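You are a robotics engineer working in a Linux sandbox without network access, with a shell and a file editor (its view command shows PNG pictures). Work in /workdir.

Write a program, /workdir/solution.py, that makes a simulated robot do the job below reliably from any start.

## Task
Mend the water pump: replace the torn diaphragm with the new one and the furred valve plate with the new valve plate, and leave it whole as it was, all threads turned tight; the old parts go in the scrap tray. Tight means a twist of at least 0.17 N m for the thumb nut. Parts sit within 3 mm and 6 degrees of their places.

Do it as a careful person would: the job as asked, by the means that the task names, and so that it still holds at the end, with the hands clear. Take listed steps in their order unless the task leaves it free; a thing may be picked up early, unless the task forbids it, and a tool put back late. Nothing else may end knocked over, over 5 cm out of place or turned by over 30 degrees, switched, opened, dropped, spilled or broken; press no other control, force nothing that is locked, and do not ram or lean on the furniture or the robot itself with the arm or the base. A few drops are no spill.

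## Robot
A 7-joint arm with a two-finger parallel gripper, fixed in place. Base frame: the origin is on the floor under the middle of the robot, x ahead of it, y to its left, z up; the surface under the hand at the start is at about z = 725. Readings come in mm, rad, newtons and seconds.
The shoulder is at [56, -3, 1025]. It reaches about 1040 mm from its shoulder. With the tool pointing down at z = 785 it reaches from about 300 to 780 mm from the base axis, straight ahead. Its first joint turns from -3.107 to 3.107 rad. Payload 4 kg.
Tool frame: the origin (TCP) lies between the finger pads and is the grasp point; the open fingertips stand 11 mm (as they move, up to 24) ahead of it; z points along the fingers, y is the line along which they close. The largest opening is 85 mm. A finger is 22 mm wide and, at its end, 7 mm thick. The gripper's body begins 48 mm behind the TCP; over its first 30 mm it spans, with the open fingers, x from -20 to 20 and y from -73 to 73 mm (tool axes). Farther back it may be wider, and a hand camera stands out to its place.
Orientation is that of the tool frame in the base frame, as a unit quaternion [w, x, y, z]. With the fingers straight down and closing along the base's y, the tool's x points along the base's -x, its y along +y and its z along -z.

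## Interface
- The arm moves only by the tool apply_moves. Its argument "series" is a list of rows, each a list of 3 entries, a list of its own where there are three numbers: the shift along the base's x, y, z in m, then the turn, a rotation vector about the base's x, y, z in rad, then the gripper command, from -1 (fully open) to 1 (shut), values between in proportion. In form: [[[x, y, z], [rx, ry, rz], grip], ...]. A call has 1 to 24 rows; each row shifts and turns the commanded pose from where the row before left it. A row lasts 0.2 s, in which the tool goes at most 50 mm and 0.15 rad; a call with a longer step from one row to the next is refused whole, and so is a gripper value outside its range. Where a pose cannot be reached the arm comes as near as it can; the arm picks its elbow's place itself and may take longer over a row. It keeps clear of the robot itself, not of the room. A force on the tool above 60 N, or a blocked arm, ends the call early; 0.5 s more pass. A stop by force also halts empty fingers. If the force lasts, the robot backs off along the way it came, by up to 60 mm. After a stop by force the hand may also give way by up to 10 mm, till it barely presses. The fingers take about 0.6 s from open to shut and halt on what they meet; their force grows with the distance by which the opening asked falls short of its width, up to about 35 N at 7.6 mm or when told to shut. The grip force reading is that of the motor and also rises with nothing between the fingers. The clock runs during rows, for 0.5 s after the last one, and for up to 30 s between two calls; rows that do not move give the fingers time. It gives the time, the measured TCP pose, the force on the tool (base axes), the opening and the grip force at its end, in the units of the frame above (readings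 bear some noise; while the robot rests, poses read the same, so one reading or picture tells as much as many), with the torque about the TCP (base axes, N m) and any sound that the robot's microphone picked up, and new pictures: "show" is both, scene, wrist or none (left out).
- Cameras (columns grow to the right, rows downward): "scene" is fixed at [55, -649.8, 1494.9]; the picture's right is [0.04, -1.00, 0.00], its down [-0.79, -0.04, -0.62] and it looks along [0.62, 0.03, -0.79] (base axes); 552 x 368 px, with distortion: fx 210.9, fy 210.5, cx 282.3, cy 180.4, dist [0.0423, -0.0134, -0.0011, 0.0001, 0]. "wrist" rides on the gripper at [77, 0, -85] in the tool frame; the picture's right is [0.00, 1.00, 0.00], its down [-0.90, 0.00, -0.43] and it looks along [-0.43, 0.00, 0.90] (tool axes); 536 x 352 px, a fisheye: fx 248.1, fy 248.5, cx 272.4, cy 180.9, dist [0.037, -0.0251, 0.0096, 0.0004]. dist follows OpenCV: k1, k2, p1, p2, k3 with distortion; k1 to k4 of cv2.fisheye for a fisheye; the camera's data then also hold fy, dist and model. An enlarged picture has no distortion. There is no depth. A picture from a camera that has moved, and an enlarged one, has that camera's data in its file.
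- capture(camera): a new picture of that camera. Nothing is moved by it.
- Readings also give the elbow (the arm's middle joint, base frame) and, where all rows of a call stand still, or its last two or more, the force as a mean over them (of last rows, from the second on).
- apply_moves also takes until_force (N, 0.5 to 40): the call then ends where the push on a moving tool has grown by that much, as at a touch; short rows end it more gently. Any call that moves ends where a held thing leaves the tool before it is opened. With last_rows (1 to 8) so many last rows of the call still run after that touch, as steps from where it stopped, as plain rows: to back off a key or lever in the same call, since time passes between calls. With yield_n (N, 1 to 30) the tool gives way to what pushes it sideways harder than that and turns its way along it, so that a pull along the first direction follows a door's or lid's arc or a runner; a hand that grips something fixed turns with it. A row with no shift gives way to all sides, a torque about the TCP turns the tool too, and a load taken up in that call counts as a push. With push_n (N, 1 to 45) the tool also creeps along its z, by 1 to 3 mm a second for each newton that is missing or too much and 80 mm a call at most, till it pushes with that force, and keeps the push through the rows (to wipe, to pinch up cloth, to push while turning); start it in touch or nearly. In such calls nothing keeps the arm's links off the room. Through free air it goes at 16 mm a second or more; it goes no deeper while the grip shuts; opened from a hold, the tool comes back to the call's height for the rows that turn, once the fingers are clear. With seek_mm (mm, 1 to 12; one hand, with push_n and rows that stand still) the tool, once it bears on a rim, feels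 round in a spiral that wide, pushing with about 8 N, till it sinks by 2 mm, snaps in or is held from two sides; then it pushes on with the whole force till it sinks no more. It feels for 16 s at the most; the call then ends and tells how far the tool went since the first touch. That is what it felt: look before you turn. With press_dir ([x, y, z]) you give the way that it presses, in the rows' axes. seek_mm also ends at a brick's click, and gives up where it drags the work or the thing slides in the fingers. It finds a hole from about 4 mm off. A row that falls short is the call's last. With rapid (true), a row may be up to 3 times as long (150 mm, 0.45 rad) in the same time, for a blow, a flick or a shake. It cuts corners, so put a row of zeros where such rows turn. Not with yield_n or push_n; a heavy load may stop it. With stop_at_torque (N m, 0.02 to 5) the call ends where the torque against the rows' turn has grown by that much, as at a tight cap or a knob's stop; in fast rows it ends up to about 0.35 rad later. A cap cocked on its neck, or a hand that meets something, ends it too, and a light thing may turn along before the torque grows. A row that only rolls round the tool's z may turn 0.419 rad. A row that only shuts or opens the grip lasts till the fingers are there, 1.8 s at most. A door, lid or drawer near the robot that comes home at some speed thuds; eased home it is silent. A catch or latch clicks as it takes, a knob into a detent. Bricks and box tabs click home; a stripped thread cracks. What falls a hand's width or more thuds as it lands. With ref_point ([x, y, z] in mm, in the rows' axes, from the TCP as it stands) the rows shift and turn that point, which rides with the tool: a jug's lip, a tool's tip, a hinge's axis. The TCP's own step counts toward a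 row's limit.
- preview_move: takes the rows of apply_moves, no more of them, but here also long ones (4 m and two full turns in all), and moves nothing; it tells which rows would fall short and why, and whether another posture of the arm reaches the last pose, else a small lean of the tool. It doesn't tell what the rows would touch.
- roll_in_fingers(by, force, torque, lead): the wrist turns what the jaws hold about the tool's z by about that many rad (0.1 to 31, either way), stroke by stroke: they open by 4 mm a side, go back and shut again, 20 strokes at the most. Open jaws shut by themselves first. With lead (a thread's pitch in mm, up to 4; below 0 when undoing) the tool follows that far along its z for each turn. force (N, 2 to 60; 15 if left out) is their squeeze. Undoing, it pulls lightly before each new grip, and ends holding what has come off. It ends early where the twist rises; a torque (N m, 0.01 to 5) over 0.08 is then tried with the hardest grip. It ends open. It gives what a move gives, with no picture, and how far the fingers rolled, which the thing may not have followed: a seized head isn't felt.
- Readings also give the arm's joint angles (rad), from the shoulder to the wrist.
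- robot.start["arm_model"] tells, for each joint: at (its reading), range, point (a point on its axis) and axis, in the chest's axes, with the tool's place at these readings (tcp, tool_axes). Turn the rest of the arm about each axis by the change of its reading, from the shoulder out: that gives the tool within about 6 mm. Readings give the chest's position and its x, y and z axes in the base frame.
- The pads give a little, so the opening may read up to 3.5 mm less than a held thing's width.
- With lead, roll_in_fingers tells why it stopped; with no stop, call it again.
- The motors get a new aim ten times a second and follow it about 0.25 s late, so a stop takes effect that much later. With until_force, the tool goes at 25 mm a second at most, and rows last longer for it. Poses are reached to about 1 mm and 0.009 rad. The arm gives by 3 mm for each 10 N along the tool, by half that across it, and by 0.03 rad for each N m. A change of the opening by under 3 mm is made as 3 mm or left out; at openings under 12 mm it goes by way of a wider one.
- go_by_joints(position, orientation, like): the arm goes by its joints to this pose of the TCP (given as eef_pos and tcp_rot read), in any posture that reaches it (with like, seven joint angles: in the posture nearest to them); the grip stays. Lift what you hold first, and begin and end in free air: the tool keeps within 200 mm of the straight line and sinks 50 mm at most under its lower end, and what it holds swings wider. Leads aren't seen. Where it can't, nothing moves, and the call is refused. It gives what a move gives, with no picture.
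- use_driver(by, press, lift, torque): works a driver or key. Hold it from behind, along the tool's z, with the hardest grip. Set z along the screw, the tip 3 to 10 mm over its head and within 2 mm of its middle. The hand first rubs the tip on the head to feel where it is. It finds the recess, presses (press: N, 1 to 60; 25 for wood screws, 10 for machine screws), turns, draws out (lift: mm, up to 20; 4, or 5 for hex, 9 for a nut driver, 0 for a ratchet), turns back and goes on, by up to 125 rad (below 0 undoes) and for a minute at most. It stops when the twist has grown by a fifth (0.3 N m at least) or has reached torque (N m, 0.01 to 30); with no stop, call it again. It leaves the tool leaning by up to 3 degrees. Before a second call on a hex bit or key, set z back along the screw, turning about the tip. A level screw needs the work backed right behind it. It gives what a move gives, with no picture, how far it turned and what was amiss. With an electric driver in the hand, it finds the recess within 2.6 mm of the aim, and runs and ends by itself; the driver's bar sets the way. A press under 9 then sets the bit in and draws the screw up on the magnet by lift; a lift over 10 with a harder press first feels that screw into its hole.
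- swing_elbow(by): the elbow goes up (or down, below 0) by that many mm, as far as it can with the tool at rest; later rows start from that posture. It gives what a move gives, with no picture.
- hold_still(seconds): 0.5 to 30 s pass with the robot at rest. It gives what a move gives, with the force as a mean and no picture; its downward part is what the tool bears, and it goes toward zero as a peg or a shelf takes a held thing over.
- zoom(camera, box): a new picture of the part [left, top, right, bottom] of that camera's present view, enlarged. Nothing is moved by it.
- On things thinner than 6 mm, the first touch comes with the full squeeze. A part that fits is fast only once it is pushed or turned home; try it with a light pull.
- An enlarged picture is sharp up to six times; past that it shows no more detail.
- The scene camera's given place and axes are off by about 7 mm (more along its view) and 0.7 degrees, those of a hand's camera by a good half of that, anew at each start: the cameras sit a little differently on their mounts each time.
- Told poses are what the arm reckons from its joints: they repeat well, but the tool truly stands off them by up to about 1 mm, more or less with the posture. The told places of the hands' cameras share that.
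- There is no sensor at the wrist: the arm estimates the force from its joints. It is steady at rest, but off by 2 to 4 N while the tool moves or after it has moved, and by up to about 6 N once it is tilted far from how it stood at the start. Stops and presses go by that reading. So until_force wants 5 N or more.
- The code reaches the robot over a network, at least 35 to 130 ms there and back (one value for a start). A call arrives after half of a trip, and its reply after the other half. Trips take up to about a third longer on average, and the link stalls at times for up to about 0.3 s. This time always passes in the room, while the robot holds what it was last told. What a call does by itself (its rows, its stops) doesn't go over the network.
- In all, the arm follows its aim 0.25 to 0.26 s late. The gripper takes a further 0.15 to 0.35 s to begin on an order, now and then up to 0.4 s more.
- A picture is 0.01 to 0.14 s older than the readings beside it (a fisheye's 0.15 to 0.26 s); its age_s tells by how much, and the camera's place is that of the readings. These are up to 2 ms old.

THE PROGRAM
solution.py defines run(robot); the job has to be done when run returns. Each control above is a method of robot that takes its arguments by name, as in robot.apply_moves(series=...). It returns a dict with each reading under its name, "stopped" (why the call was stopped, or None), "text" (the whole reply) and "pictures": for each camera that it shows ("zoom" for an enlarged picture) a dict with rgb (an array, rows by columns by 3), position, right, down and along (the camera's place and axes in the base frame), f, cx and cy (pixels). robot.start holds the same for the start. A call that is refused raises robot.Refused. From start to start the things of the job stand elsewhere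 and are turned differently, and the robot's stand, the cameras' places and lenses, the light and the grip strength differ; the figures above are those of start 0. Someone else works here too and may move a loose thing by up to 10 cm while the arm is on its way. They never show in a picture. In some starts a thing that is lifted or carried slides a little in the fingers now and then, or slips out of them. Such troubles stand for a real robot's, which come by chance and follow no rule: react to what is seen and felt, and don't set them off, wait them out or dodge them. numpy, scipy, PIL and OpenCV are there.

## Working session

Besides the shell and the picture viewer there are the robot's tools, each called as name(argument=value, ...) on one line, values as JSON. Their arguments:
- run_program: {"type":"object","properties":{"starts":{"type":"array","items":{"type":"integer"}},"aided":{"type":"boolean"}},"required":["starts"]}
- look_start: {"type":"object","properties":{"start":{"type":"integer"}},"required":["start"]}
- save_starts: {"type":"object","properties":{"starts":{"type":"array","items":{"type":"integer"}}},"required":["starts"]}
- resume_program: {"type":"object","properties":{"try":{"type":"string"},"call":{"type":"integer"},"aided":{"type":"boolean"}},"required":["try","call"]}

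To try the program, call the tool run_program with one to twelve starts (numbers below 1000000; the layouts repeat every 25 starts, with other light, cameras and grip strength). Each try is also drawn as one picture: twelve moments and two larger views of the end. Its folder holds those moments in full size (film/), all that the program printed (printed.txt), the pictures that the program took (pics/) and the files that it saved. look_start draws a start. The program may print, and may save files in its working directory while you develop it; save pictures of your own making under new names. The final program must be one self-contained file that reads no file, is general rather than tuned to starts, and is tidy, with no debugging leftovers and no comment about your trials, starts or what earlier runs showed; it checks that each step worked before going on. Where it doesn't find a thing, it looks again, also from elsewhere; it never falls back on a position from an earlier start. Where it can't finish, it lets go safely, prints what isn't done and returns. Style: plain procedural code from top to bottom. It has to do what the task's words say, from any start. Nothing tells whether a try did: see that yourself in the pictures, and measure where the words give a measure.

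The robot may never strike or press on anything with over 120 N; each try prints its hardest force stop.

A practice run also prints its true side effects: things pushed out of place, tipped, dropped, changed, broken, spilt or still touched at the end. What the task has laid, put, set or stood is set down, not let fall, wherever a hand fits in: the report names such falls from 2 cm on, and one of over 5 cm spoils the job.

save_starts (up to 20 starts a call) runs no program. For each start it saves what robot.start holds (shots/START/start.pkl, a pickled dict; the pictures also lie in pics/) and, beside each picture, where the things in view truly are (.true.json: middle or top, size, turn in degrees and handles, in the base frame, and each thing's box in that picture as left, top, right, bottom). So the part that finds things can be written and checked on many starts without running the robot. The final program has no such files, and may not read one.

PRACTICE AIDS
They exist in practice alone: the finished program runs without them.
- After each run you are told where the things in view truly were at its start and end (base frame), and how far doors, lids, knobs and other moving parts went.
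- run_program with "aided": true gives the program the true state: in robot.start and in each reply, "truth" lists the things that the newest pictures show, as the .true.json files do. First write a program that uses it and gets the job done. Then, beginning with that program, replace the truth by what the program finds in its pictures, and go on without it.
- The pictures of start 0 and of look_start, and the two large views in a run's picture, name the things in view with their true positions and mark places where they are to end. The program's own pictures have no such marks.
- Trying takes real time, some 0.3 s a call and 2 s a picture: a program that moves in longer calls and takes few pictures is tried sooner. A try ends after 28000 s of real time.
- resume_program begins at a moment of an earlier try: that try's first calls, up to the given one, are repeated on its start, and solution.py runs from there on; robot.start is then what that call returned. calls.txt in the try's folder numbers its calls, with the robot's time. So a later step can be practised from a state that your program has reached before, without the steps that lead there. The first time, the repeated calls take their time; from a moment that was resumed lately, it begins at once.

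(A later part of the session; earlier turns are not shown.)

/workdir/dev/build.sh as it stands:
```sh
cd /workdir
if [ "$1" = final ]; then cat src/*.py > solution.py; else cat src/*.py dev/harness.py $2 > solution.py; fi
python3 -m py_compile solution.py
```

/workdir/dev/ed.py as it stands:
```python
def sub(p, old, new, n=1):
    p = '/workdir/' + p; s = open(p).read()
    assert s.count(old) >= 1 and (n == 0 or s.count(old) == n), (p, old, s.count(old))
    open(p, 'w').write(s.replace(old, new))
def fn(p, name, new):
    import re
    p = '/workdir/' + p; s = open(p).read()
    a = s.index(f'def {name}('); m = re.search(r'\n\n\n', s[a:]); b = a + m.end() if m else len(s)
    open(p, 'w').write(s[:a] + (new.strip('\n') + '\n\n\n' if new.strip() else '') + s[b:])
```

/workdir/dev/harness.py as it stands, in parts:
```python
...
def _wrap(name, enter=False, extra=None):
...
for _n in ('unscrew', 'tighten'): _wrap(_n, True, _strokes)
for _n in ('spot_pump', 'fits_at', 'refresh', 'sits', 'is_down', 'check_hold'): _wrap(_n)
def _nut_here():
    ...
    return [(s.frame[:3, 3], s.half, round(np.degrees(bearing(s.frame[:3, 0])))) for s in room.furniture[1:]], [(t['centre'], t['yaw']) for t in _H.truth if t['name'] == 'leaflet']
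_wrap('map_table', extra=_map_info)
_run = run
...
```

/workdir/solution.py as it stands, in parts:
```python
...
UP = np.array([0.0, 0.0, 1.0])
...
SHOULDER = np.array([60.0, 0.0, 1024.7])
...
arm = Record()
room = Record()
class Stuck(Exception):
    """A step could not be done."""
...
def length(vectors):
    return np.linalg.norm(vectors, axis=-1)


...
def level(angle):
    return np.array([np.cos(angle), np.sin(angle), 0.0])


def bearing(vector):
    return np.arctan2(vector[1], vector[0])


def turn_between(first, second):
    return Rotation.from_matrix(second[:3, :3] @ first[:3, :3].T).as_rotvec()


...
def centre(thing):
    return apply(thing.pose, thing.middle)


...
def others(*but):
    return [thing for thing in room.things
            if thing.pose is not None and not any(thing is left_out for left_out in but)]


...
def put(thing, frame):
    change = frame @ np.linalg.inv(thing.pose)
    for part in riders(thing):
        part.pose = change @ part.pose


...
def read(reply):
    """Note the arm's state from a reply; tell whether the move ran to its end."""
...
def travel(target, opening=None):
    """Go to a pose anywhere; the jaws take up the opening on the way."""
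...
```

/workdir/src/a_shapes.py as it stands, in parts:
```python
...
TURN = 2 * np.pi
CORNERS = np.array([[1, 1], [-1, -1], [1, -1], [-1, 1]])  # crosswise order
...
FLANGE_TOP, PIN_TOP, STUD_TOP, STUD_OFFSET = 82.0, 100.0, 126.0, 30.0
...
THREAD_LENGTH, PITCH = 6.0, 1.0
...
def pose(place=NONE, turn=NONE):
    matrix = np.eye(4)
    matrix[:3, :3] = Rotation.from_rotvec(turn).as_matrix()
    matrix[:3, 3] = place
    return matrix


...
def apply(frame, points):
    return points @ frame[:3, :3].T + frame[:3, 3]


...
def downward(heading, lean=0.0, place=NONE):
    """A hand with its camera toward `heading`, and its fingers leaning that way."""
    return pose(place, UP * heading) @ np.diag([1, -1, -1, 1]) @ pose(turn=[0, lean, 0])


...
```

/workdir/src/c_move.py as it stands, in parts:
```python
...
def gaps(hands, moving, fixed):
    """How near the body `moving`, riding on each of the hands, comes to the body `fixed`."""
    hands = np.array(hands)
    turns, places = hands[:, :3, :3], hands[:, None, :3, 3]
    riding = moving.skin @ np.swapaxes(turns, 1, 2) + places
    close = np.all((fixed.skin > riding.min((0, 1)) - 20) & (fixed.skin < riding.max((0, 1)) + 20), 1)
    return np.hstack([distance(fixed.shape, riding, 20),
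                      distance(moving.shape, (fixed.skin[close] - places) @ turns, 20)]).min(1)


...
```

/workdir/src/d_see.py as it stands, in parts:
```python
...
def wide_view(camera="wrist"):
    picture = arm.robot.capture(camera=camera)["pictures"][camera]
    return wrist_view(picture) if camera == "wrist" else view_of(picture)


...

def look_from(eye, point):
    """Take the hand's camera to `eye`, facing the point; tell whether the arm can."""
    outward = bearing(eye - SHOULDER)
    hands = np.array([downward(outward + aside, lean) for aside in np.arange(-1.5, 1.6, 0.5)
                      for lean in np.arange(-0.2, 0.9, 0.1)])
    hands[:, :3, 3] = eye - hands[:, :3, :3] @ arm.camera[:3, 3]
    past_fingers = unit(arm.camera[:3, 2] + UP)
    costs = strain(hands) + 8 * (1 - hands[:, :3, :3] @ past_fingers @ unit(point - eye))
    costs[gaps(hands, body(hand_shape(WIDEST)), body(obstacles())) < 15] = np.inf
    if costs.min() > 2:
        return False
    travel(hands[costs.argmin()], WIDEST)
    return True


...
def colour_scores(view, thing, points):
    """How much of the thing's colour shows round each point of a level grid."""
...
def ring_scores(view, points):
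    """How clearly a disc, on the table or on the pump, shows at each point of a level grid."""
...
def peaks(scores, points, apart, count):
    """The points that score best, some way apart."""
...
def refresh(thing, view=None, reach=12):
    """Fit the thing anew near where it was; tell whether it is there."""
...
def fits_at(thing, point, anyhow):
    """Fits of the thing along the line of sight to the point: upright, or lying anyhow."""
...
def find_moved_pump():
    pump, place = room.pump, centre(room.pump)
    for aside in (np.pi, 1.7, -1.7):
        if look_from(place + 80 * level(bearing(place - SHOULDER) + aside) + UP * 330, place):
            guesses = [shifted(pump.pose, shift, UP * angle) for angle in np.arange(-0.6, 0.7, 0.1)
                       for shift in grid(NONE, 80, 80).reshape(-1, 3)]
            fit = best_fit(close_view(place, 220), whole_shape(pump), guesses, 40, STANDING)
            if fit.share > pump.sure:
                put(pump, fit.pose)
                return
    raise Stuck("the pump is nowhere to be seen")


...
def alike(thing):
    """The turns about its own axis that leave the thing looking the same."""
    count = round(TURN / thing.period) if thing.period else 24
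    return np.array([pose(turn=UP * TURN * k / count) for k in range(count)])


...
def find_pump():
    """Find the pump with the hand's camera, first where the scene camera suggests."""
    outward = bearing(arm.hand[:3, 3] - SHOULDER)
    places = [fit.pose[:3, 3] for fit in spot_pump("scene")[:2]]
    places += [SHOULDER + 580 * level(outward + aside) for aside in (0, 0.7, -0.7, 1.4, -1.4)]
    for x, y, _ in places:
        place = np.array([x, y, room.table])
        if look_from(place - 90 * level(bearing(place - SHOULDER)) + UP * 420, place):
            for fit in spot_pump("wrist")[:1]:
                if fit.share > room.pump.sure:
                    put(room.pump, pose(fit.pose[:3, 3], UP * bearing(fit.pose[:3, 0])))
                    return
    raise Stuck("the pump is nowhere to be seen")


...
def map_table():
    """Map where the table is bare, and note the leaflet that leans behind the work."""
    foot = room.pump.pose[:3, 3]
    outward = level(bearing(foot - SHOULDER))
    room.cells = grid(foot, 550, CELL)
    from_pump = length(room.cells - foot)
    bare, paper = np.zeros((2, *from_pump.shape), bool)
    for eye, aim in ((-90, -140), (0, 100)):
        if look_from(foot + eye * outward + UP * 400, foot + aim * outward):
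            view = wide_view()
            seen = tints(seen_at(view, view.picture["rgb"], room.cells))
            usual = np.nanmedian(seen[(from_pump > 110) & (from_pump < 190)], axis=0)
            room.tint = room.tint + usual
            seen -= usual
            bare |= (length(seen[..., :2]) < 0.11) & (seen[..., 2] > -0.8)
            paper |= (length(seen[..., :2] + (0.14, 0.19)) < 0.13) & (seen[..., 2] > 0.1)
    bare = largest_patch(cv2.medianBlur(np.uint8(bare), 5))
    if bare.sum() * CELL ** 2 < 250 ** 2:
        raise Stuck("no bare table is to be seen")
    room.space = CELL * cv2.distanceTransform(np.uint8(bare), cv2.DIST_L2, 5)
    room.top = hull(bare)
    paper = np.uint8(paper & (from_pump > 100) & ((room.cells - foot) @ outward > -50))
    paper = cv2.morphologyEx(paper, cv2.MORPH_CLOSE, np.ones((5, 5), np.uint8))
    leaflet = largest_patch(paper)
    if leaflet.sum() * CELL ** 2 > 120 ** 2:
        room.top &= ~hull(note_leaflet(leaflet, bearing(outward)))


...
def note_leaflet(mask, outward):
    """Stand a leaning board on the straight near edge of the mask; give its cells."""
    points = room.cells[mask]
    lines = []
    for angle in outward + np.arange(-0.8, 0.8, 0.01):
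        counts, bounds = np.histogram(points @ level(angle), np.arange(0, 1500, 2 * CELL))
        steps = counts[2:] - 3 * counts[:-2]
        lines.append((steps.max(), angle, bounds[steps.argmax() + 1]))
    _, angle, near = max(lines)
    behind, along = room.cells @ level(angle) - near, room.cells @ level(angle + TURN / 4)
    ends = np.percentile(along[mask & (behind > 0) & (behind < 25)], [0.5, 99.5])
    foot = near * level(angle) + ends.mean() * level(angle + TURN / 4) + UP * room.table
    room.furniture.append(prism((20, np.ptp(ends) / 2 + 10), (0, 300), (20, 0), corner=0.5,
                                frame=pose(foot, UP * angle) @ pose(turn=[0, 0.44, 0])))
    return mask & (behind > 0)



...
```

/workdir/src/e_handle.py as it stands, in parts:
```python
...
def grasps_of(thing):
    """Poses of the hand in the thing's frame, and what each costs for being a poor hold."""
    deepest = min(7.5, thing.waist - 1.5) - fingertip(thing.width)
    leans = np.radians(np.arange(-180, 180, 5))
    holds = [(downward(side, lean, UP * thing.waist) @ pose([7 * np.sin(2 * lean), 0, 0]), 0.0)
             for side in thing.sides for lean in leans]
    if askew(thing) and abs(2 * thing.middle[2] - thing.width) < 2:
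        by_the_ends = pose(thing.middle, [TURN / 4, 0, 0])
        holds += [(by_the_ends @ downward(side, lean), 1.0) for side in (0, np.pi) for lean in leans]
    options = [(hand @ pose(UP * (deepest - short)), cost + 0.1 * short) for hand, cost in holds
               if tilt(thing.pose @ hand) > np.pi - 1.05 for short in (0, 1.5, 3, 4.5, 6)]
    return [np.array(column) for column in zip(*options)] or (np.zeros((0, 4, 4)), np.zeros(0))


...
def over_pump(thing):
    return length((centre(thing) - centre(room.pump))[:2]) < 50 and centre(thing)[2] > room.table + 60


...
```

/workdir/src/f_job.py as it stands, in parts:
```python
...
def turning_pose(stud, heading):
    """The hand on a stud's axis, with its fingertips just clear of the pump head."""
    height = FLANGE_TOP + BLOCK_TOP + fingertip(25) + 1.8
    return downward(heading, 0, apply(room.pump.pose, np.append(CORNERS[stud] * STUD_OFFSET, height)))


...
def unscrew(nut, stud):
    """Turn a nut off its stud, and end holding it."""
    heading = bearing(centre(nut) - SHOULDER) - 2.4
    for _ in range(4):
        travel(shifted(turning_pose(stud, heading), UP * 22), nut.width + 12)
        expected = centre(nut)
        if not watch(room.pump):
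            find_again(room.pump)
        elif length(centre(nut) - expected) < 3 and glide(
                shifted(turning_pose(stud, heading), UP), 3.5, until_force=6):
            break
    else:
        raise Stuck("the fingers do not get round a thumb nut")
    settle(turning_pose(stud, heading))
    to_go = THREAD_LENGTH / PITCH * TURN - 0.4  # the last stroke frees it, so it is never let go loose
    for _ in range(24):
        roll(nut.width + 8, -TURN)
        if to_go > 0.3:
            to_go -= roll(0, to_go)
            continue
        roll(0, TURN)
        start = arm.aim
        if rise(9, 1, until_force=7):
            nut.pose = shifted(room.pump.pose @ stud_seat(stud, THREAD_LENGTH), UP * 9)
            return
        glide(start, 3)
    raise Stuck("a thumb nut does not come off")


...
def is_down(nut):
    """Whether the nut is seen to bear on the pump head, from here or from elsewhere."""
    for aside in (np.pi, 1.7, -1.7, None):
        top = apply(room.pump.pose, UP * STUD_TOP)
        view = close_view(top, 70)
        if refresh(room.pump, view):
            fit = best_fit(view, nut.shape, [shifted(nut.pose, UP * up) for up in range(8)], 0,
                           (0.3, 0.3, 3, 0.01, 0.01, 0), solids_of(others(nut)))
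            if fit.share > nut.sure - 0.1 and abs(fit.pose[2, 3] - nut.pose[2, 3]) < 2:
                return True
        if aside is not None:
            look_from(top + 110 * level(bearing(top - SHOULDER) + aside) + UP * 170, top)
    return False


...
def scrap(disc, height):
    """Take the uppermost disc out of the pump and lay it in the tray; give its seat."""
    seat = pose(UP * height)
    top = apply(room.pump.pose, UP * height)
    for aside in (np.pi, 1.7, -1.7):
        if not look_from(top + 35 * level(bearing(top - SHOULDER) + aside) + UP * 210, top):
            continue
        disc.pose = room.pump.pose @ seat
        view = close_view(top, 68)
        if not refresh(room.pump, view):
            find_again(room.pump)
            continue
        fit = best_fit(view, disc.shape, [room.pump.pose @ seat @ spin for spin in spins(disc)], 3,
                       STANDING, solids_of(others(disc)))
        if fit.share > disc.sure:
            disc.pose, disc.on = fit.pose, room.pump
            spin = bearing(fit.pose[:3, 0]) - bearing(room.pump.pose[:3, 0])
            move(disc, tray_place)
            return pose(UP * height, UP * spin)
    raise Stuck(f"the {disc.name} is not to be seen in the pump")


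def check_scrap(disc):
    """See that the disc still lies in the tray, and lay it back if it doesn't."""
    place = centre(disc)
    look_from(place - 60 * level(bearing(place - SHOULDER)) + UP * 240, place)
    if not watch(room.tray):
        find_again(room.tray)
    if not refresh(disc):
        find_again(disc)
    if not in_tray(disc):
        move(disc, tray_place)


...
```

View /workdir/pics/m.png

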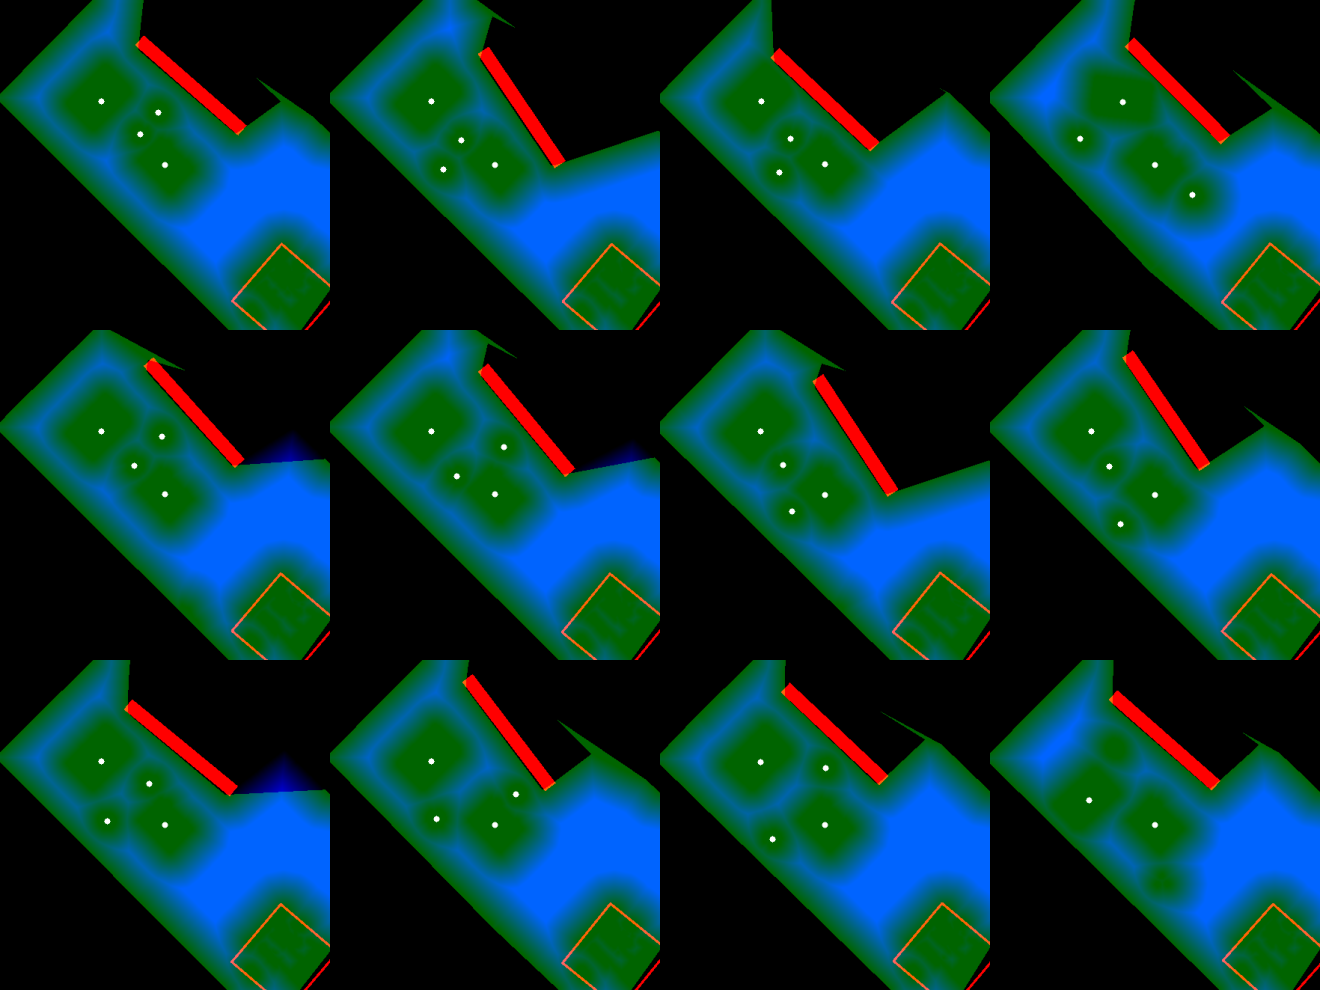

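```bash
cd /workdir && cp -r src /tmp/src_019b && python3 - <<'EOF'
exec(open('dev/ed.py').read())
fn('src/d_see.py', 'find', '''
def shows_from_nearer(thing):
    """Whether a closer look bears out where the thing was found; if not, the hand goes back."""
    place, start = centre(thing), arm.aim
    for aside in (1.7, -1.7):
        if look_at(place, aside, 50, 260) and refresh(thing):
            return True
    travel(start)
    return False


def find(thing, near, anyhow):
    """Search the table for a thing, from above `near` and then from all round.

    One that may lie anyhow is taken as found once it has shown in the same place twice.
    """
    was, thing.pose, thing.on = thing.pose, None, None
    sightings, near = [near], np.array([near[0], near[1], room.table])
    likelihood = room.top * np.exp(-length(room.cells - near) / (1000 if was is None else 250))
    for aside, away, count in ((np.pi, 60, 4), (-1.7, 190, 6), (1.7, 190, 9),
                               (0, 90, 25), (np.pi, 230, 25), (-2.4, 120, 25)):
        if not look_at(near, aside, away, 350):
            continue
        view, points, earlier = wide_view(), room.cells + thing.middle, np.array(sightings)
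        scores = colour_scores(view, thing, points)
        if thing.disc and any(other.fresh for other in others()):
            scores += ring_scores(view, points)
        for point in peaks(scores * likelihood, points, 0.8 * thing.patch + 8, count):
            fits = fits_at(thing, point, anyhow)
            if not fits:
                continue
            found = max(fits, key=lambda fit: fit.merit).pose
            thing.pose = found if was is None else was
            put(thing, min(found @ alike(thing),
                           key=lambda option: length(turn_between(option, thing.pose))))
            sightings.append(centre(thing))
            if not anyhow or length(earlier - centre(thing)).min() < 4 or shows_from_nearer(thing):
                return
            thing.pose = None
    raise Stuck(f"the {thing.name} is nowhere to be seen")
''')
sub('src/d_see.py', '''def look_from(eye, point):
    """Take the hand's camera to `eye`, facing the point; tell whether the arm can."""
    outward''', '''def look_at(point, aside, away, above):
    """Face the point with the hand's camera from so far away and above; tell whether it can.

    With `aside` 0 the camera is beyond the point, and with half a turn on the robot's side.
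    """
    eye = point + away * level(bearing(point - SHOULDER) + aside) + UP * above
    outward''')
sub('src/d_see.py', "look_from(place + 80 * level(bearing(place - SHOULDER) + aside) + UP * 330, place)", "look_at(place, aside, 80, 330)")
sub('src/d_see.py', "look_from(place - 90 * level(bearing(place - SHOULDER)) + UP * 420, place)", "look_at(place, np.pi, 90, 420)")
sub('src/d_see.py', '''    for eye, aim in ((-90, -140), (0, 100)):
        if look_from(foot + eye * outward + UP * 400, foot + aim * outward):''', '''    for aim, aside, away in ((-140, 0, 50), (100, np.pi, 100)):
        if look_at(foot + aim * outward, aside, away, 400):''')
sub('src/f_job.py', "look_from(top + 110 * level(bearing(top - SHOULDER) + aside) + UP * 170, top)", "look_at(top, aside, 110, 170)")
sub('src/f_job.py', "look_from(top + 35 * level(bearing(top - SHOULDER) + aside) + UP * 210, top)", "look_at(top, aside, 35, 210)")
sub('src/f_job.py', '''    place = centre(disc)
    look_from(place - 60 * level(bearing(place - SHOULDER)) + UP * 240, place)''', "    look_at(centre(disc), np.pi, 60, 240)")
sub('src/d_see.py', "(behind > 0)\n\n\n\ndef fence", "(behind > 0)\n\n\ndef fence")
s = open('src/d_see.py').read().rstrip('\n') + '\n\n\n'; open('src/d_see.py', 'w').write(s)
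sub('dev/harness.py', "_wrap('map_table', extra=_map_info)", "_wrap('fence_clutter', extra=_map_info)")
sub('dev/harness.py', "'is_down', 'check_hold')", "'is_down', 'check_hold', 'shows_from_nearer')")
EOF
grep -n "look_from" src/*.py dev/harness.py dev/x_*.py; for f in src/*.py; do tail -c 4 $f | od -c | head -1; done; sh dev/build.sh final; awk 'length > 100 {print FILENAME": "FNR": "length}' src/*.py; python3 -m pyflakes solution.py 2>&1 | head
```

```text
0000000   )  \n  \n  \n
0000000   )  \n  \n  \n
0000000   )  \n  \n  \n
0000000   0  \n  \n  \n
0000000   )  \n  \n  \n
0000000   w   (   )  \n
src/c_move.py: 110: 102
src/e_handle.py: 82: 101
src/e_handle.py: 98: 102
src/f_job.py: 11: 102
src/f_job.py: 52: 103
python3.13: No module named pyflakes
```

```bash
cd /workdir && python3 - <<'EOF'
exec(open('dev/ed.py').read())
sub('src/c_move.py', '''    close = np.all((fixed.skin > riding.min((0, 1)) - 20) & (fixed.skin < riding.max((0, 1)) + 20), 1)
''', '''    low, high = riding.min((0, 1)) - 20, riding.max((0, 1)) + 20
    close = np.all((fixed.skin > low) & (fixed.skin < high), 1)
''')
sub('src/e_handle.py', '''        holds += [(by_the_ends @ downward(side, lean), 1.0) for side in (0, np.pi) for lean in leans]
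''', '''        holds += [(by_the_ends @ downward(side, lean), 1.0)
                  for side in (0, np.pi) for lean in leans]
''')
sub('src/e_handle.py', '''    return length((centre(thing) - centre(room.pump))[:2]) < 50 and centre(thing)[2] > room.table + 60
''', '''    offset = centre(thing) - room.pump.pose[:3, 3]
    return length(offset[:2]) < 50 and offset[2] > 60
''')
sub('src/f_job.py', '''    return downward(heading, 0, apply(room.pump.pose, np.append(CORNERS[stud] * STUD_OFFSET, height)))
''', '''    place = np.append(CORNERS[stud] * STUD_OFFSET, height)
    return downward(heading, 0, apply(room.pump.pose, place))
''')
sub('src/f_job.py', '''    to_go = THREAD_LENGTH / PITCH * TURN - 0.4  # the last stroke frees it, so it is never let go loose
''', '''    to_go = THREAD_LENGTH / PITCH * TURN - 0.4
''')
sub('src/f_job.py', '''"""Turn a nut off its stud, and end holding it."""''', '''"""Turn a nut off its stud, and end holding it: it comes free only in the last stroke."""''')
EOF
awk 'length > 100 {print FILENAME": "FNR": "length}' src/*.py; sh dev/build.sh dev; cat dev/lg.sh dev/tail.sh dev/after.sh
```

```text
sed -E 's/ +/ /g; s/\[ /[/g; s/\. /.0 /g; s/ \]/]/g; s/ tilt0//; s/ truetilt0//; s/ dyaw0.0//; s/thumb nut/nut/; s/ = True/ ok/; s/ lean0//'
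# usage: tail.sh RUN N  -> last N informative lines before withdraw
sed '/> withdraw/,$d' /workdir/runs/$1/log.txt | grep -v -E '^ *[0-9]+ #[0-9]+ +>|< (bring|set_aside|move|scrap|take_off|put_on|find_again|release) .*=' | awk '/RAISED/{if(r++)next}{print}' | tail -n $2 | sh /workdir/dev/lg.sh | cut -c1-${3:-185}
# usage: after.sh RUN N [K] -> N informative lines after the K-th last induced drop
n=$(grep -n '!DROP' /workdir/runs/$1/log.txt | tail -n ${3:-1} | head -1 | cut -d: -f1)
tail -n +$n /workdir/runs/$1/log.txt | grep -v -E '^ *[0-9]+ #[0-9]+ +>|< (bring|set_aside|move|scrap|take_off|put_on|find_again|release|pick) .*=|- lift' | head -n $2 | sh /workdir/dev/lg.sh | cut -c1-160
```

run_program(starts=[100,109,183,53,54,56,58,85,125,126,127,128], aided=true)

```text
start 100: the program ran to its end; ended at 1484 s after 576 calls; force stops 0; side effects: none; picture: runs/020_start100/film.png
truly, at the start (base frame, mm): new diaphragm middle [389.0, -599.0, 730.0], turned -156.0 degrees; new valve plate middle [450.0, -671.0, 731.0], turned -175.0 degrees; pump head middle [470.0, -499.0, 832.0], turned -135.0 degrees; thumb nut middle [470.0, -456.0, 852.0], turned -135.0 degrees; thumb nut middle [513.0, -499.0, 852.0], turned -135.0 degrees; thumb nut middle [428.0, -499.0, 852.0], turned -135.0 degrees; thumb nut middle [470.0, -541.0, 852.0], turned -135.0 degrees; scrap top [258.0, -711.0, 729.0], turned -135.0 degrees; pump motor middle [470.0, -499.0, 788.0], turned -135.0 degrees
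truly, at the end (base frame, mm): pump head middle [471.0, -499.0, 832.0], turned -135.0 degrees; thumb nut middle [470.0, -456.0, 852.0], turned -41.0 degrees; thumb nut middle [513.0, -498.0, 852.0], turned 102.0 degrees; thumb nut middle [428.0, -499.0, 852.0], turned -66.0 degrees; thumb nut middle [470.0, -541.0, 852.0], turned -3.0 degrees; torn diaphragm middle [270.0, -723.0, 734.0], turned -171.0 degrees; furred valve plate middle [223.0, -675.0, 735.0], turned -135.0 degrees; scrap top [258.0, -711.0, 729.0], turned -135.0 degrees; scrap tray middle [258.0, -711.0, 739.0], turned -135.0 degrees; pump motor middle [470.0, -498.0, 788.0], turned -135.0 degrees
The pump is mended.

start 109: the program ran to its end; ended at 1331 s after 529 calls; force stops 0; side effects: none; picture: runs/020_start109/film.png
truly, at the start (base frame, mm): new diaphragm middle [243.0, -601.0, 730.0], turned -38.0 degrees; new valve plate middle [102.0, -476.0, 731.0], turned 120.0 degrees; pump head middle [293.0, -463.0, 832.0], turned -135.0 degrees; thumb nut middle [293.0, -421.0, 852.0], turned -135.0 degrees; thumb nut middle [336.0, -463.0, 852.0], turned -135.0 degrees; thumb nut middle [251.0, -463.0, 852.0], turned -135.0 degrees; thumb nut middle [293.0, -506.0, 852.0], turned -135.0 degrees; scrap top [81.0, -675.0, 729.0], turned -135.0 degrees
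truly, at the end (base frame, mm): pump head middle [290.0, -458.0, 832.0], turned -141.0 degrees; thumb nut middle [294.0, -416.0, 852.0], turned -51.0 degrees; thumb nut middle [333.0, -462.0, 852.0], turned 3.0 degrees; thumb nut middle [248.0, -454.0, 852.0], turned -24.0 degrees; thumb nut middle [286.0, -501.0, 852.0], turned -43.0 degrees; torn diaphragm middle [117.0, -711.0, 734.0], turned -150.0 degrees; furred valve plate middle [70.0, -664.0, 735.0], turned -165.0 degrees; scrap top [81.0, -675.0, 729.0], turned -135.0 degrees; scrap tray middle [81.0, -675.0, 739.0], turned -135.0 degrees; pump motor middle [290.0, -458.0, 788.0], turned -140.0 degrees; leaflet middle [394.0, -771.0, 858.0], turned -140.0 degrees
The pump is mended.

start 183: the program ran to its end; ended at 1541 s after 642 calls; force stops 0; side effects: none; picture: runs/020_start183/film.png
truly, at the start (base frame, mm): new diaphragm middle [349.0, -243.0, 730.0], turned 56.0 degrees; new valve plate middle [197.0, -677.0, 731.0], turned 168.0 degrees; pump head middle [329.0, -428.0, 832.0], turned -135.0 degrees; thumb nut middle [329.0, -385.0, 852.0], turned -135.0 degrees; thumb nut middle [371.0, -428.0, 852.0], turned -135.0 degrees; thumb nut middle [286.0, -428.0, 852.0], turned -135.0 degrees; thumb nut middle [329.0, -470.0, 852.0], turned -135.0 degrees; scrap top [110.0, -509.0, 729.0], turned 48.0 degrees; pump motor middle [329.0, -428.0, 788.0], turned -135.0 degrees; scrap tray middle [110.0, -509.0, 739.0], turned 48.0 degrees
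truly, at the end (base frame, mm): pump head middle [329.0, -427.0, 832.0], turned -138.0 degrees; thumb nut middle [331.0, -384.0, 852.0], turned -40.0 degrees; thumb nut middle [371.0, -429.0, 852.0], turned 5.0 degrees; thumb nut middle [286.0, -424.0, 852.0], turned 123.0 degrees; thumb nut middle [326.0, -469.0, 852.0], turned -2.0 degrees; torn diaphragm middle [147.0, -542.0, 734.0], turned -132.0 degrees; furred valve plate middle [98.0, -499.0, 735.0], turned -162.0 degrees; scrap top [110.0, -509.0, 729.0], turned 48.0 degrees; scrap tray middle [110.0, -509.0, 739.0], turned 48.0 degrees; pump motor middle [329.0, -427.0, 788.0], turned -138.0 degrees
The pump is mended.

start 53: the program ran to its end; ended at 1412 s after 528 calls; force stops 0; side effects: none; picture: runs/020_start53/film.png
truly, at the start (base frame, mm): new diaphragm middle [188.0, -549.0, 730.0], turned 49.0 degrees; new valve plate middle [560.0, -361.0, 731.0], turned 155.0 degrees; pump head middle [435.0, -463.0, 832.0], turned -135.0 degrees; thumb nut middle [435.0, -421.0, 852.0], turned -135.0 degrees; thumb nut middle [477.0, -463.0, 852.0], turned -135.0 degrees; thumb nut middle [392.0, -463.0, 852.0], turned -135.0 degrees; thumb nut middle [435.0, -506.0, 852.0], turned -135.0 degrees; scrap top [330.0, -673.0, 729.0], turned 97.0 degrees; pump motor middle [435.0, -463.0, 788.0], turned -135.0 degrees
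truly, at the end (base frame, mm): pump head middle [436.0, -464.0, 832.0], turned -136.0 degrees; thumb nut middle [436.0, -421.0, 852.0], turned -68.0 degrees; thumb nut middle [478.0, -464.0, 852.0], turned -50.0 degrees; thumb nut middle [393.0, -463.0, 852.0], turned -52.0 degrees; thumb nut middle [435.0, -506.0, 852.0], turned 152.0 degrees; torn diaphragm middle [380.0, -667.0, 734.0], turned -113.0 degrees; furred valve plate middle [314.0, -676.0, 735.0], turned -157.0 degrees; scrap top [330.0, -673.0, 729.0], turned 97.0 degrees; pump motor middle [435.0, -463.0, 788.0], turned -136.0 degrees; scrap tray middle [330.0, -673.0, 739.0], turned 97.0 degrees; leaflet middle [564.0, -757.0, 858.0], turned -135.0 degrees
The pump is mended.

start 54: the program ran to its end; ended at 1314 s after 510 calls; force stops 0; side effects: none; picture: runs/020_start54/film.png
truly, at the start (base frame, mm): new diaphragm middle [158.0, -595.0, 730.0], turned -156.0 degrees; new valve plate middle [249.0, -692.0, 731.0], turned 113.0 degrees; pump head middle [258.0, -499.0, 832.0], turned -135.0 degrees; thumb nut middle [258.0, -456.0, 852.0], turned -135.0 degrees; thumb nut middle [301.0, -499.0, 852.0], turned -135.0 degrees; thumb nut middle [216.0, -499.0, 852.0], turned -135.0 degrees; thumb nut middle [258.0, -541.0, 852.0], turned -135.0 degrees; scrap top [46.0, -711.0, 729.0], turned -135.0 degrees; pump motor middle [258.0, -499.0, 788.0], turned -135.0 degrees
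truly, at the end (base frame, mm): pump head middle [258.0, -498.0, 832.0], turned -136.0 degrees; thumb nut middle [258.0, -455.0, 852.0], turned -28.0 degrees; thumb nut middle [300.0, -498.0, 852.0], turned -151.0 degrees; thumb nut middle [215.0, -496.0, 852.0], turned -10.0 degrees; thumb nut middle [257.0, -540.0, 852.0], turned -45.0 degrees; torn diaphragm middle [81.0, -747.0, 734.0], turned -150.0 degrees; furred valve plate middle [34.0, -701.0, 735.0], turned -165.0 degrees; scrap top [46.0, -711.0, 729.0], turned -135.0 degrees; scrap tray middle [46.0, -711.0, 739.0], turned -135.0 degrees; pump motor middle [258.0, -497.0, 788.0], turned -136.0 degrees; leaflet middle [409.0, -814.0, 858.0], turned -132.0 degrees
The pump is mended.

start 56: the program ran to its end; ended at 1440 s after 546 calls; force stops 0; side effects: none; picture: runs/020_start56/film.png
truly, at the start (base frame, mm): new diaphragm middle [154.0, -634.0, 730.0], turned 168.0 degrees; new valve plate middle [183.0, -477.0, 731.0], turned 86.0 degrees; pump head middle [293.0, -534.0, 832.0], turned -135.0 degrees; thumb nut middle [293.0, -491.0, 852.0], turned -135.0 degrees; thumb nut middle [336.0, -534.0, 852.0], turned -135.0 degrees; thumb nut middle [251.0, -534.0, 852.0], turned -135.0 degrees; thumb nut middle [293.0, -576.0, 852.0], turned -135.0 degrees; scrap top [81.0, -746.0, 729.0], turned -135.0 degrees; pump motor middle [293.0, -534.0, 788.0], turned -135.0 degrees
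truly, at the end (base frame, mm): thumb nut middle [293.0, -576.0, 852.0], turned -46.0 degrees; torn diaphragm middle [94.0, -758.0, 734.0], turned -180.0 degrees; furred valve plate middle [47.0, -711.0, 735.0], turned -165.0 degrees; scrap top [81.0, -747.0, 729.0], turned -135.0 degrees; scrap tray middle [81.0, -747.0, 739.0], turned -135.0 degrees; pump motor middle [294.0, -534.0, 788.0], turned -136.0 degrees; leaflet middle [456.0, -764.0, 858.0], turned -123.0 degrees
The pump is mended.

start 58: the program ran to its end; ended at 1353 s after 530 calls; force stops 0; side effects: none; picture: runs/020_start58/film.png
truly, at the start (base frame, mm): new diaphragm middle [349.0, -243.0, 730.0], turned 56.0 degrees; new valve plate middle [197.0, -677.0, 731.0], turned 168.0 degrees; pump head middle [329.0, -428.0, 832.0], turned -135.0 degrees; thumb nut middle [329.0, -385.0, 852.0], turned -135.0 degrees; thumb nut middle [371.0, -428.0, 852.0], turned -135.0 degrees; thumb nut middle [286.0, -428.0, 852.0], turned -135.0 degrees; thumb nut middle [329.0, -470.0, 852.0], turned -135.0 degrees; scrap top [110.0, -509.0, 729.0], turned 48.0 degrees; pump motor middle [329.0, -428.0, 788.0], turned -135.0 degrees
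truly, at the end (base frame, mm): pump head middle [329.0, -427.0, 832.0], turned -137.0 degrees; thumb nut middle [331.0, -384.0, 852.0], turned -94.0 degrees; thumb nut middle [371.0, -428.0, 852.0], turned 2.0 degrees; thumb nut middle [286.0, -424.0, 852.0], turned -42.0 degrees; thumb nut middle [327.0, -469.0, 852.0], turned -158.0 degrees; torn diaphragm middle [148.0, -543.0, 734.0], turned -162.0 degrees; furred valve plate middle [97.0, -498.0, 735.0], turned -162.0 degrees; scrap top [110.0, -509.0, 729.0], turned 48.0 degrees; scrap tray middle [110.0, -509.0, 739.0], turned 48.0 degrees; pump motor middle [329.0, -426.0, 788.0], turned -137.0 degrees
The pump is mended.

start 85: the program ran to its end; ended at 1381 s after 562 calls; force stops 0; side effects: none; picture: runs/020_start85/film.png
truly, at the start (base frame, mm): new diaphragm middle [169.0, -412.0, 730.0], turned -65.0 degrees; new valve plate middle [435.0, -492.0, 731.0], turned 122.0 degrees; pump head middle [364.0, -392.0, 832.0], turned -135.0 degrees; thumb nut middle [364.0, -350.0, 852.0], turned -135.0 degrees; thumb nut middle [407.0, -392.0, 852.0], turned -135.0 degrees; thumb nut middle [322.0, -392.0, 852.0], turned -135.0 degrees; thumb nut middle [364.0, -435.0, 852.0], turned -135.0 degrees; scrap top [152.0, -605.0, 729.0], turned -135.0 degrees
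truly, at the end (base frame, mm): pump head middle [364.0, -393.0, 832.0], turned -136.0 degrees; thumb nut middle [364.0, -350.0, 852.0], turned -24.0 degrees; thumb nut middle [406.0, -393.0, 852.0], turned 11.0 degrees; thumb nut middle [321.0, -392.0, 852.0], turned -37.0 degrees; thumb nut middle [363.0, -435.0, 852.0], turned -147.0 degrees; torn diaphragm middle [117.0, -569.0, 734.0], turned -131.0 degrees; furred valve plate middle [164.0, -616.0, 735.0], turned -150.0 degrees; scrap top [152.0, -604.0, 729.0], turned -135.0 degrees; scrap tray middle [152.0, -604.0, 739.0], turned -135.0 degrees; pump motor middle [363.0, -392.0, 788.0], turned -136.0 degrees
The pump is mended.

start 125: the program ran to its end; ended at 1418 s after 516 calls; force stops 0; side effects: none; picture: runs/020_start125/film.png
truly, at the start (base frame, mm): new diaphragm middle [389.0, -599.0, 730.0], turned -156.0 degrees; new valve plate middle [450.0, -671.0, 731.0], turned -175.0 degrees; pump head middle [470.0, -499.0, 832.0], turned -135.0 degrees; thumb nut middle [470.0, -456.0, 852.0], turned -135.0 degrees; thumb nut middle [513.0, -499.0, 852.0], turned -135.0 degrees; thumb nut middle [428.0, -499.0, 852.0], turned -135.0 degrees; thumb nut middle [470.0, -541.0, 852.0], turned -135.0 degrees; scrap top [258.0, -711.0, 729.0], turned -135.0 degrees
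truly, at the end (base frame, mm): pump head middle [470.0, -498.0, 832.0], turned -135.0 degrees; thumb nut middle [470.0, -456.0, 852.0], turned -17.0 degrees; thumb nut middle [512.0, -498.0, 852.0], turned -6.0 degrees; thumb nut middle [428.0, -499.0, 852.0], turned -58.0 degrees; thumb nut middle [470.0, -541.0, 852.0], turned -6.0 degrees; torn diaphragm middle [271.0, -724.0, 734.0], turned -165.0 degrees; furred valve plate middle [224.0, -678.0, 735.0], turned -135.0 degrees; scrap top [258.0, -711.0, 729.0], turned -135.0 degrees; scrap tray middle [258.0, -711.0, 739.0], turned -135.0 degrees; pump motor middle [470.0, -498.0, 788.0], turned -135.0 degrees
The pump is mended.

start 126: the program ran to its end; ended at 1419 s after 555 calls; force stops 0; side effects: none; picture: runs/020_start126/film.png
truly, at the start (base frame, mm): new diaphragm middle [252.0, -616.0, 730.0], turned -115.0 degrees; new valve plate middle [193.0, -519.0, 731.0], turned -74.0 degrees; pump head middle [364.0, -534.0, 832.0], turned -135.0 degrees; thumb nut middle [364.0, -491.0, 852.0], turned -135.0 degrees; thumb nut middle [407.0, -534.0, 852.0], turned -135.0 degrees; thumb nut middle [322.0, -534.0, 852.0], turned -135.0 degrees; thumb nut middle [364.0, -576.0, 852.0], turned -135.0 degrees; scrap top [152.0, -746.0, 729.0], turned -135.0 degrees; pump motor middle [364.0, -534.0, 788.0], turned -135.0 degrees; red pipe middle [674.0, -148.0, 763.0], turned -135.0 degrees; red pipe middle [712.0, -186.0, 763.0], turned -135.0 degrees; pressure gauge middle [756.0, -230.0, 753.0], turned -135.0 degrees
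truly, at the end (base frame, mm): pump head middle [363.0, -533.0, 832.0], turned -136.0 degrees; thumb nut middle [364.0, -491.0, 852.0], turned -38.0 degrees; thumb nut middle [406.0, -534.0, 852.0], turned -39.0 degrees; thumb nut middle [323.0, -561.0, 746.0], turned -19.0 degrees; thumb nut middle [363.0, -576.0, 852.0], turned -42.0 degrees; torn diaphragm middle [165.0, -759.0, 734.0], turned -165.0 degrees; furred valve plate middle [118.0, -712.0, 735.0], turned -165.0 degrees; scrap top [152.0, -747.0, 729.0], turned -135.0 degrees; pump motor middle [363.0, -533.0, 788.0], turned -136.0 degrees; leaflet middle [512.0, -759.0, 858.0], turned -124.0 degrees; scrap tray middle [152.0, -747.0, 739.0], turned -135.0 degrees
Stopped: the hand can't get at the thumb nut. Not done: put the thumb nuts back and turn them tight; see that the old parts still lie in the scrap tray.

start 127: the program ran to its end; ended at 1371 s after 542 calls; force stops 0; side effects: none; picture: runs/020_start127/film.png
truly, at the start (base frame, mm): new diaphragm middle [216.0, -585.0, 730.0], turned 72.0 degrees; new valve plate middle [177.0, -472.0, 731.0], turned -108.0 degrees; pump head middle [329.0, -499.0, 832.0], turned -135.0 degrees; thumb nut middle [329.0, -456.0, 852.0], turned -135.0 degrees; thumb nut middle [371.0, -499.0, 852.0], turned -135.0 degrees; thumb nut middle [286.0, -499.0, 852.0], turned -135.0 degrees; thumb nut middle [329.0, -541.0, 852.0], turned -135.0 degrees; scrap top [117.0, -711.0, 729.0], turned -135.0 degrees; pump motor middle [329.0, -499.0, 788.0], turned -135.0 degrees
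truly, at the end (base frame, mm): pump head middle [328.0, -498.0, 832.0], turned -138.0 degrees; thumb nut middle [330.0, -455.0, 852.0], turned -7.0 degrees; thumb nut middle [327.0, -539.0, 852.0], turned -36.0 degrees; torn diaphragm middle [155.0, -749.0, 734.0], turned -149.0 degrees; furred valve plate middle [106.0, -702.0, 735.0], turned -165.0 degrees; scrap top [117.0, -711.0, 729.0], turned -135.0 degrees; scrap tray middle [117.0, -711.0, 739.0], turned -135.0 degrees; leaflet middle [381.0, -761.0, 858.0], turned -137.0 degrees; pump motor middle [328.0, -497.0, 788.0], turned -137.0 degrees
The pump is mended.

start 128: the program ran to its end; ended at 1414 s after 531 calls; force stops 0; side effects: none; picture: runs/020_start128/film.png
truly, at the start (base frame, mm): new diaphragm middle [188.0, -549.0, 730.0], turned 49.0 degrees; new valve plate middle [560.0, -361.0, 731.0], turned 155.0 degrees; pump head middle [435.0, -463.0, 832.0], turned -135.0 degrees; thumb nut middle [435.0, -421.0, 852.0], turned -135.0 degrees; thumb nut middle [477.0, -463.0, 852.0], turned -135.0 degrees; thumb nut middle [392.0, -463.0, 852.0], turned -135.0 degrees; thumb nut middle [435.0, -506.0, 852.0], turned -135.0 degrees; scrap top [330.0, -673.0, 729.0], turned 97.0 degrees; pump motor middle [435.0, -463.0, 788.0], turned -135.0 degrees
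truly, at the end (base frame, mm): pump head middle [436.0, -462.0, 832.0], turned -136.0 degrees; thumb nut middle [477.0, -462.0, 852.0], turned -40.0 degrees; thumb nut middle [393.0, -462.0, 852.0], turned -52.0 degrees; thumb nut middle [435.0, -504.0, 852.0], turned -38.0 degrees; torn diaphragm middle [381.0, -667.0, 734.0], turned -113.0 degrees; furred valve plate middle [314.0, -675.0, 735.0], turned -158.0 degrees; scrap top [330.0, -673.0, 729.0], turned 97.0 degrees; pump motor middle [435.0, -462.0, 788.0], turned -136.0 degrees; scrap tray middle [330.0, -673.0, 739.0], turned 97.0 degrees; leaflet middle [564.0, -757.0, 858.0], turned -135.0 degrees
The pump is mended.
```

```bash
cd /workdir && for r in runs/020_*; do echo "== $r: $(grep -c '!STOP' $r/log.txt) stops, $(grep -c 'find_again' $r/log.txt) fa"; grep -E '!|shows_from|RAISED' $r/log.txt | awk '/RAISED/{if(r++)next}{print}' | sh dev/lg.sh | cut -c1-170 | head -8; done; sh dev/tail.sh 020_start126 22
```

```text
== runs/020_start100: 2 stops, 4 fa
 462 #152 !STOP stopped in row 20: the held thing left the tool; the commanded pose is now the measured one [0.1, 0.5, -1.0]
 462 #152 !SOUND heard thud
 462 #152 < bring RAISED Slipped('a part slipped out of the fingers') hand[440.9 -322.7 856.9] j7=-0.21/0.01 w=0.0
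 469 #158 - shows_from_nearer nut ok at[419.1 -316.1 736.0] tilt75 err[0.1 -0.1 -0.0] truetilt76 q0.70@158 
 1282 #495 !STOP stopped in row 5: the held thing left the tool; the commanded pose is now the measured one [-1.8, 1.2, -0.6]
 1289 #501 - shows_from_nearer nut ok at[525.4 -321.3 735.9] tilt75 err[0.4 -0.3 -0.1] truetilt75 q0.67@501 
== runs/020_start109: 0 stops, 0 fa
== runs/020_start125: 0 stops, 0 fa
== runs/020_start126: 0 stops, 2 fa
 1344 #530 !SOUND heard thud
 1360 #538 < tighten RAISED Slipped('a nut fell off its stud') hand[318.9 -532.4 883.0] j7=-1.77/-2.34 w=0.0
 1404 #554 - shows_from_nearer nut ok at[323.3 -560.7 742.5] tilt75 err[0.3 0.3 -3.5] truetilt75 q0.00@552 q0.69@554 8s
== runs/020_start127: 0 stops, 0 fa
== runs/020_start128: 0 stops, 0 fa
== runs/020_start183: 2 stops, 4 fa
 606 #224 !STOP stopped in row 15: the held thing left the tool; the commanded pose is now the measured one [1.2, 0.9, 0.2]
 606 #224 !SOUND heard thud
 606 #224 < bring RAISED Slipped('a part slipped out of the fingers') hand[525.6 -374.2 856.8] lean1 j7=-0.31/0.09 w=0.0
 613 #230 - shows_from_nearer nut ok at[625.0 -461.8 736.3] tilt75 err[0.0 0.2 0.3] truetilt76 q0.68@230 
 829 #375 !STOP stopped in row 4: the held thing left the tool; the commanded pose is now the measured one [2.1, 0.9, 0.8]
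 838 #381 - shows_from_nearer new valve plate ok at[197.5 -675.9 731.2] err[0.5 0.1 0.2] dyaw-0.2 q0.95@381 q0.95@381 q0.90@381 
== runs/020_start53: 0 stops, 0 fa
== runs/020_start54: 0 stops, 0 fa
== runs/020_start56: 1 stops, 2 fa
 722 #294 !STOP stopped in row 5: the held thing left the tool; the commanded pose is now the measured one [1.9, 0.3, -0.7]
 722 #294 < bring RAISED Slipped('a part slipped out of the fingers') hand[182.4 -477.2 874.2] j7=-0.40/-0.05 w=0.3
 738 #300 - shows_from_nearer new valve plate ok at[190.4 -476.7 731.0] err[0.4 0.3 0.0] dyaw0.6 q0.94@300 q0.95@300 q0.89@300 7s
== runs/020_start58: 0 stops, 0 fa
== runs/020_start85: 0 stops, 2 fa
 722 #304 - shows_from_nearer new valve plate ok at[399.3 -549.8 729.9] err[0.3 0.2 -1.1] dyaw0.3 q0.94@304 q0.94@304 q0.90@304 8s
 1316 #511 - refresh pump ok at[362.4 -533.1 788.5] err[-0.6 -0.1 0.5] dyaw0.6 q0.50@511 
 1316 #511 - is_down nut ok at[404.7 -533.6 853.2] err[-1.3 0.4 1.2] q0.50@511 q0.65@511 
 1316 #511 - plan nut slope0 lean 0>0 roll -0.2>0.1 goal[319.8 -533.0 846.4] 0s
 1321 #513 - refresh nut ok at[222.2 -428.3 737.5] err[0.2 0.7 0.5] q0.73@513 
 1327 #519 - take_hold nut ok at[222.2 -428.3 737.5] err[0.2 0.7 -0.5] truetilt1 hand[221.9 -428.6 761.4] j7=0.44/-0.23 w=24.8 q0.77@519 q0.78@519 
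 1328 #520 - lift nut ok at[222.1 -428.3 745.8] err[-0.9 0.7 -0.2] truetilt1 hand[222.6 -428.9 769.9] j7=0.42/-0.23 w=24.8 
 1328 #520 < pick nut ok at[222.1 -428.3 745.8] err[-0.9 0.7 -0.2] truetilt1 10s
 1332 #523 - refresh pump ok at[361.9 -533.3 788.5] err[-1.1 -0.3 0.5] dyaw-0.0 q0.51@523 
 1332 #524 - check_hold nut ok at[319.3 -532.9 878.2] tilt1 err[-0.7 1.1 -0.8] q0.81@524 
 1336 #527 - lower nut ok at[320.1 -531.9 860.5] err[-0.9 1.1 -0.5] truetilt1 hand[321.0 -533.1 885.1] lean1 j7=0.40/0.06 w=24.8 F[0.7,-0.4,-1.2]z885.1 8s
 1344 #530 !SOUND heard thud
 1360 #538 < tighten RAISED Slipped('a nut fell off its stud') hand[318.9 -532.4 883.0] j7=-1.77/-2.34 w=0.0
 1366 #542 - fits_at nut [481.9 -560.9 737.8] True = [] q0.51@542 .60 .34 .43 .30 .41 .45 .37 .30 .50 .44 .36 .46 .45 .41 7s
 1366 #543 - fits_at nut [414.4 -628.4 737.8] True = [] q0.53@543 .58 .36 .36 .31 .34 .36 .29 .31 .48 .45 .33 .41 .41 .44 11s
 1366 #544 - fits_at nut [244.4 -780.9 737.8] True = [] q0.19@544 .18 .30 .35 .35 
 1366 #545 - fits_at nut [386.9 -620.9 737.8] True = [] q0.00@545 .65 .46 .00 .30 .36 .05 .30 .25 .28 .67 .33 .24 .43 .38 8s
 1391 #549 - fits_at nut [326.9 -558.4 737.8] True = [fit0.65] q0.35@549 .27 .65 .36 .45 
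 1400 #552 - refresh nut = False at[323.9 -560.8 742.5] tilt75 err[0.9 0.2 -3.5] truetilt75 q0.00@552 
 1404 #554 - refresh nut ok at[323.3 -560.7 742.5] tilt75 err[0.3 0.3 -3.5] truetilt75 q0.69@554 
 1404 #554 - shows_from_nearer nut ok at[323.3 -560.7 742.5] tilt75 err[0.3 0.3 -3.5] truetilt75 q0.00@552 q0.69@554 8s
 1404 #554 < find nut [320.1 -531.9 860.5] True = at[323.3 -560.7 742.5] tilt75 err[0.3 0.3 -3.5] truetilt75 54s
 1404 #554 - plan nut slope0 NONE 0s
```

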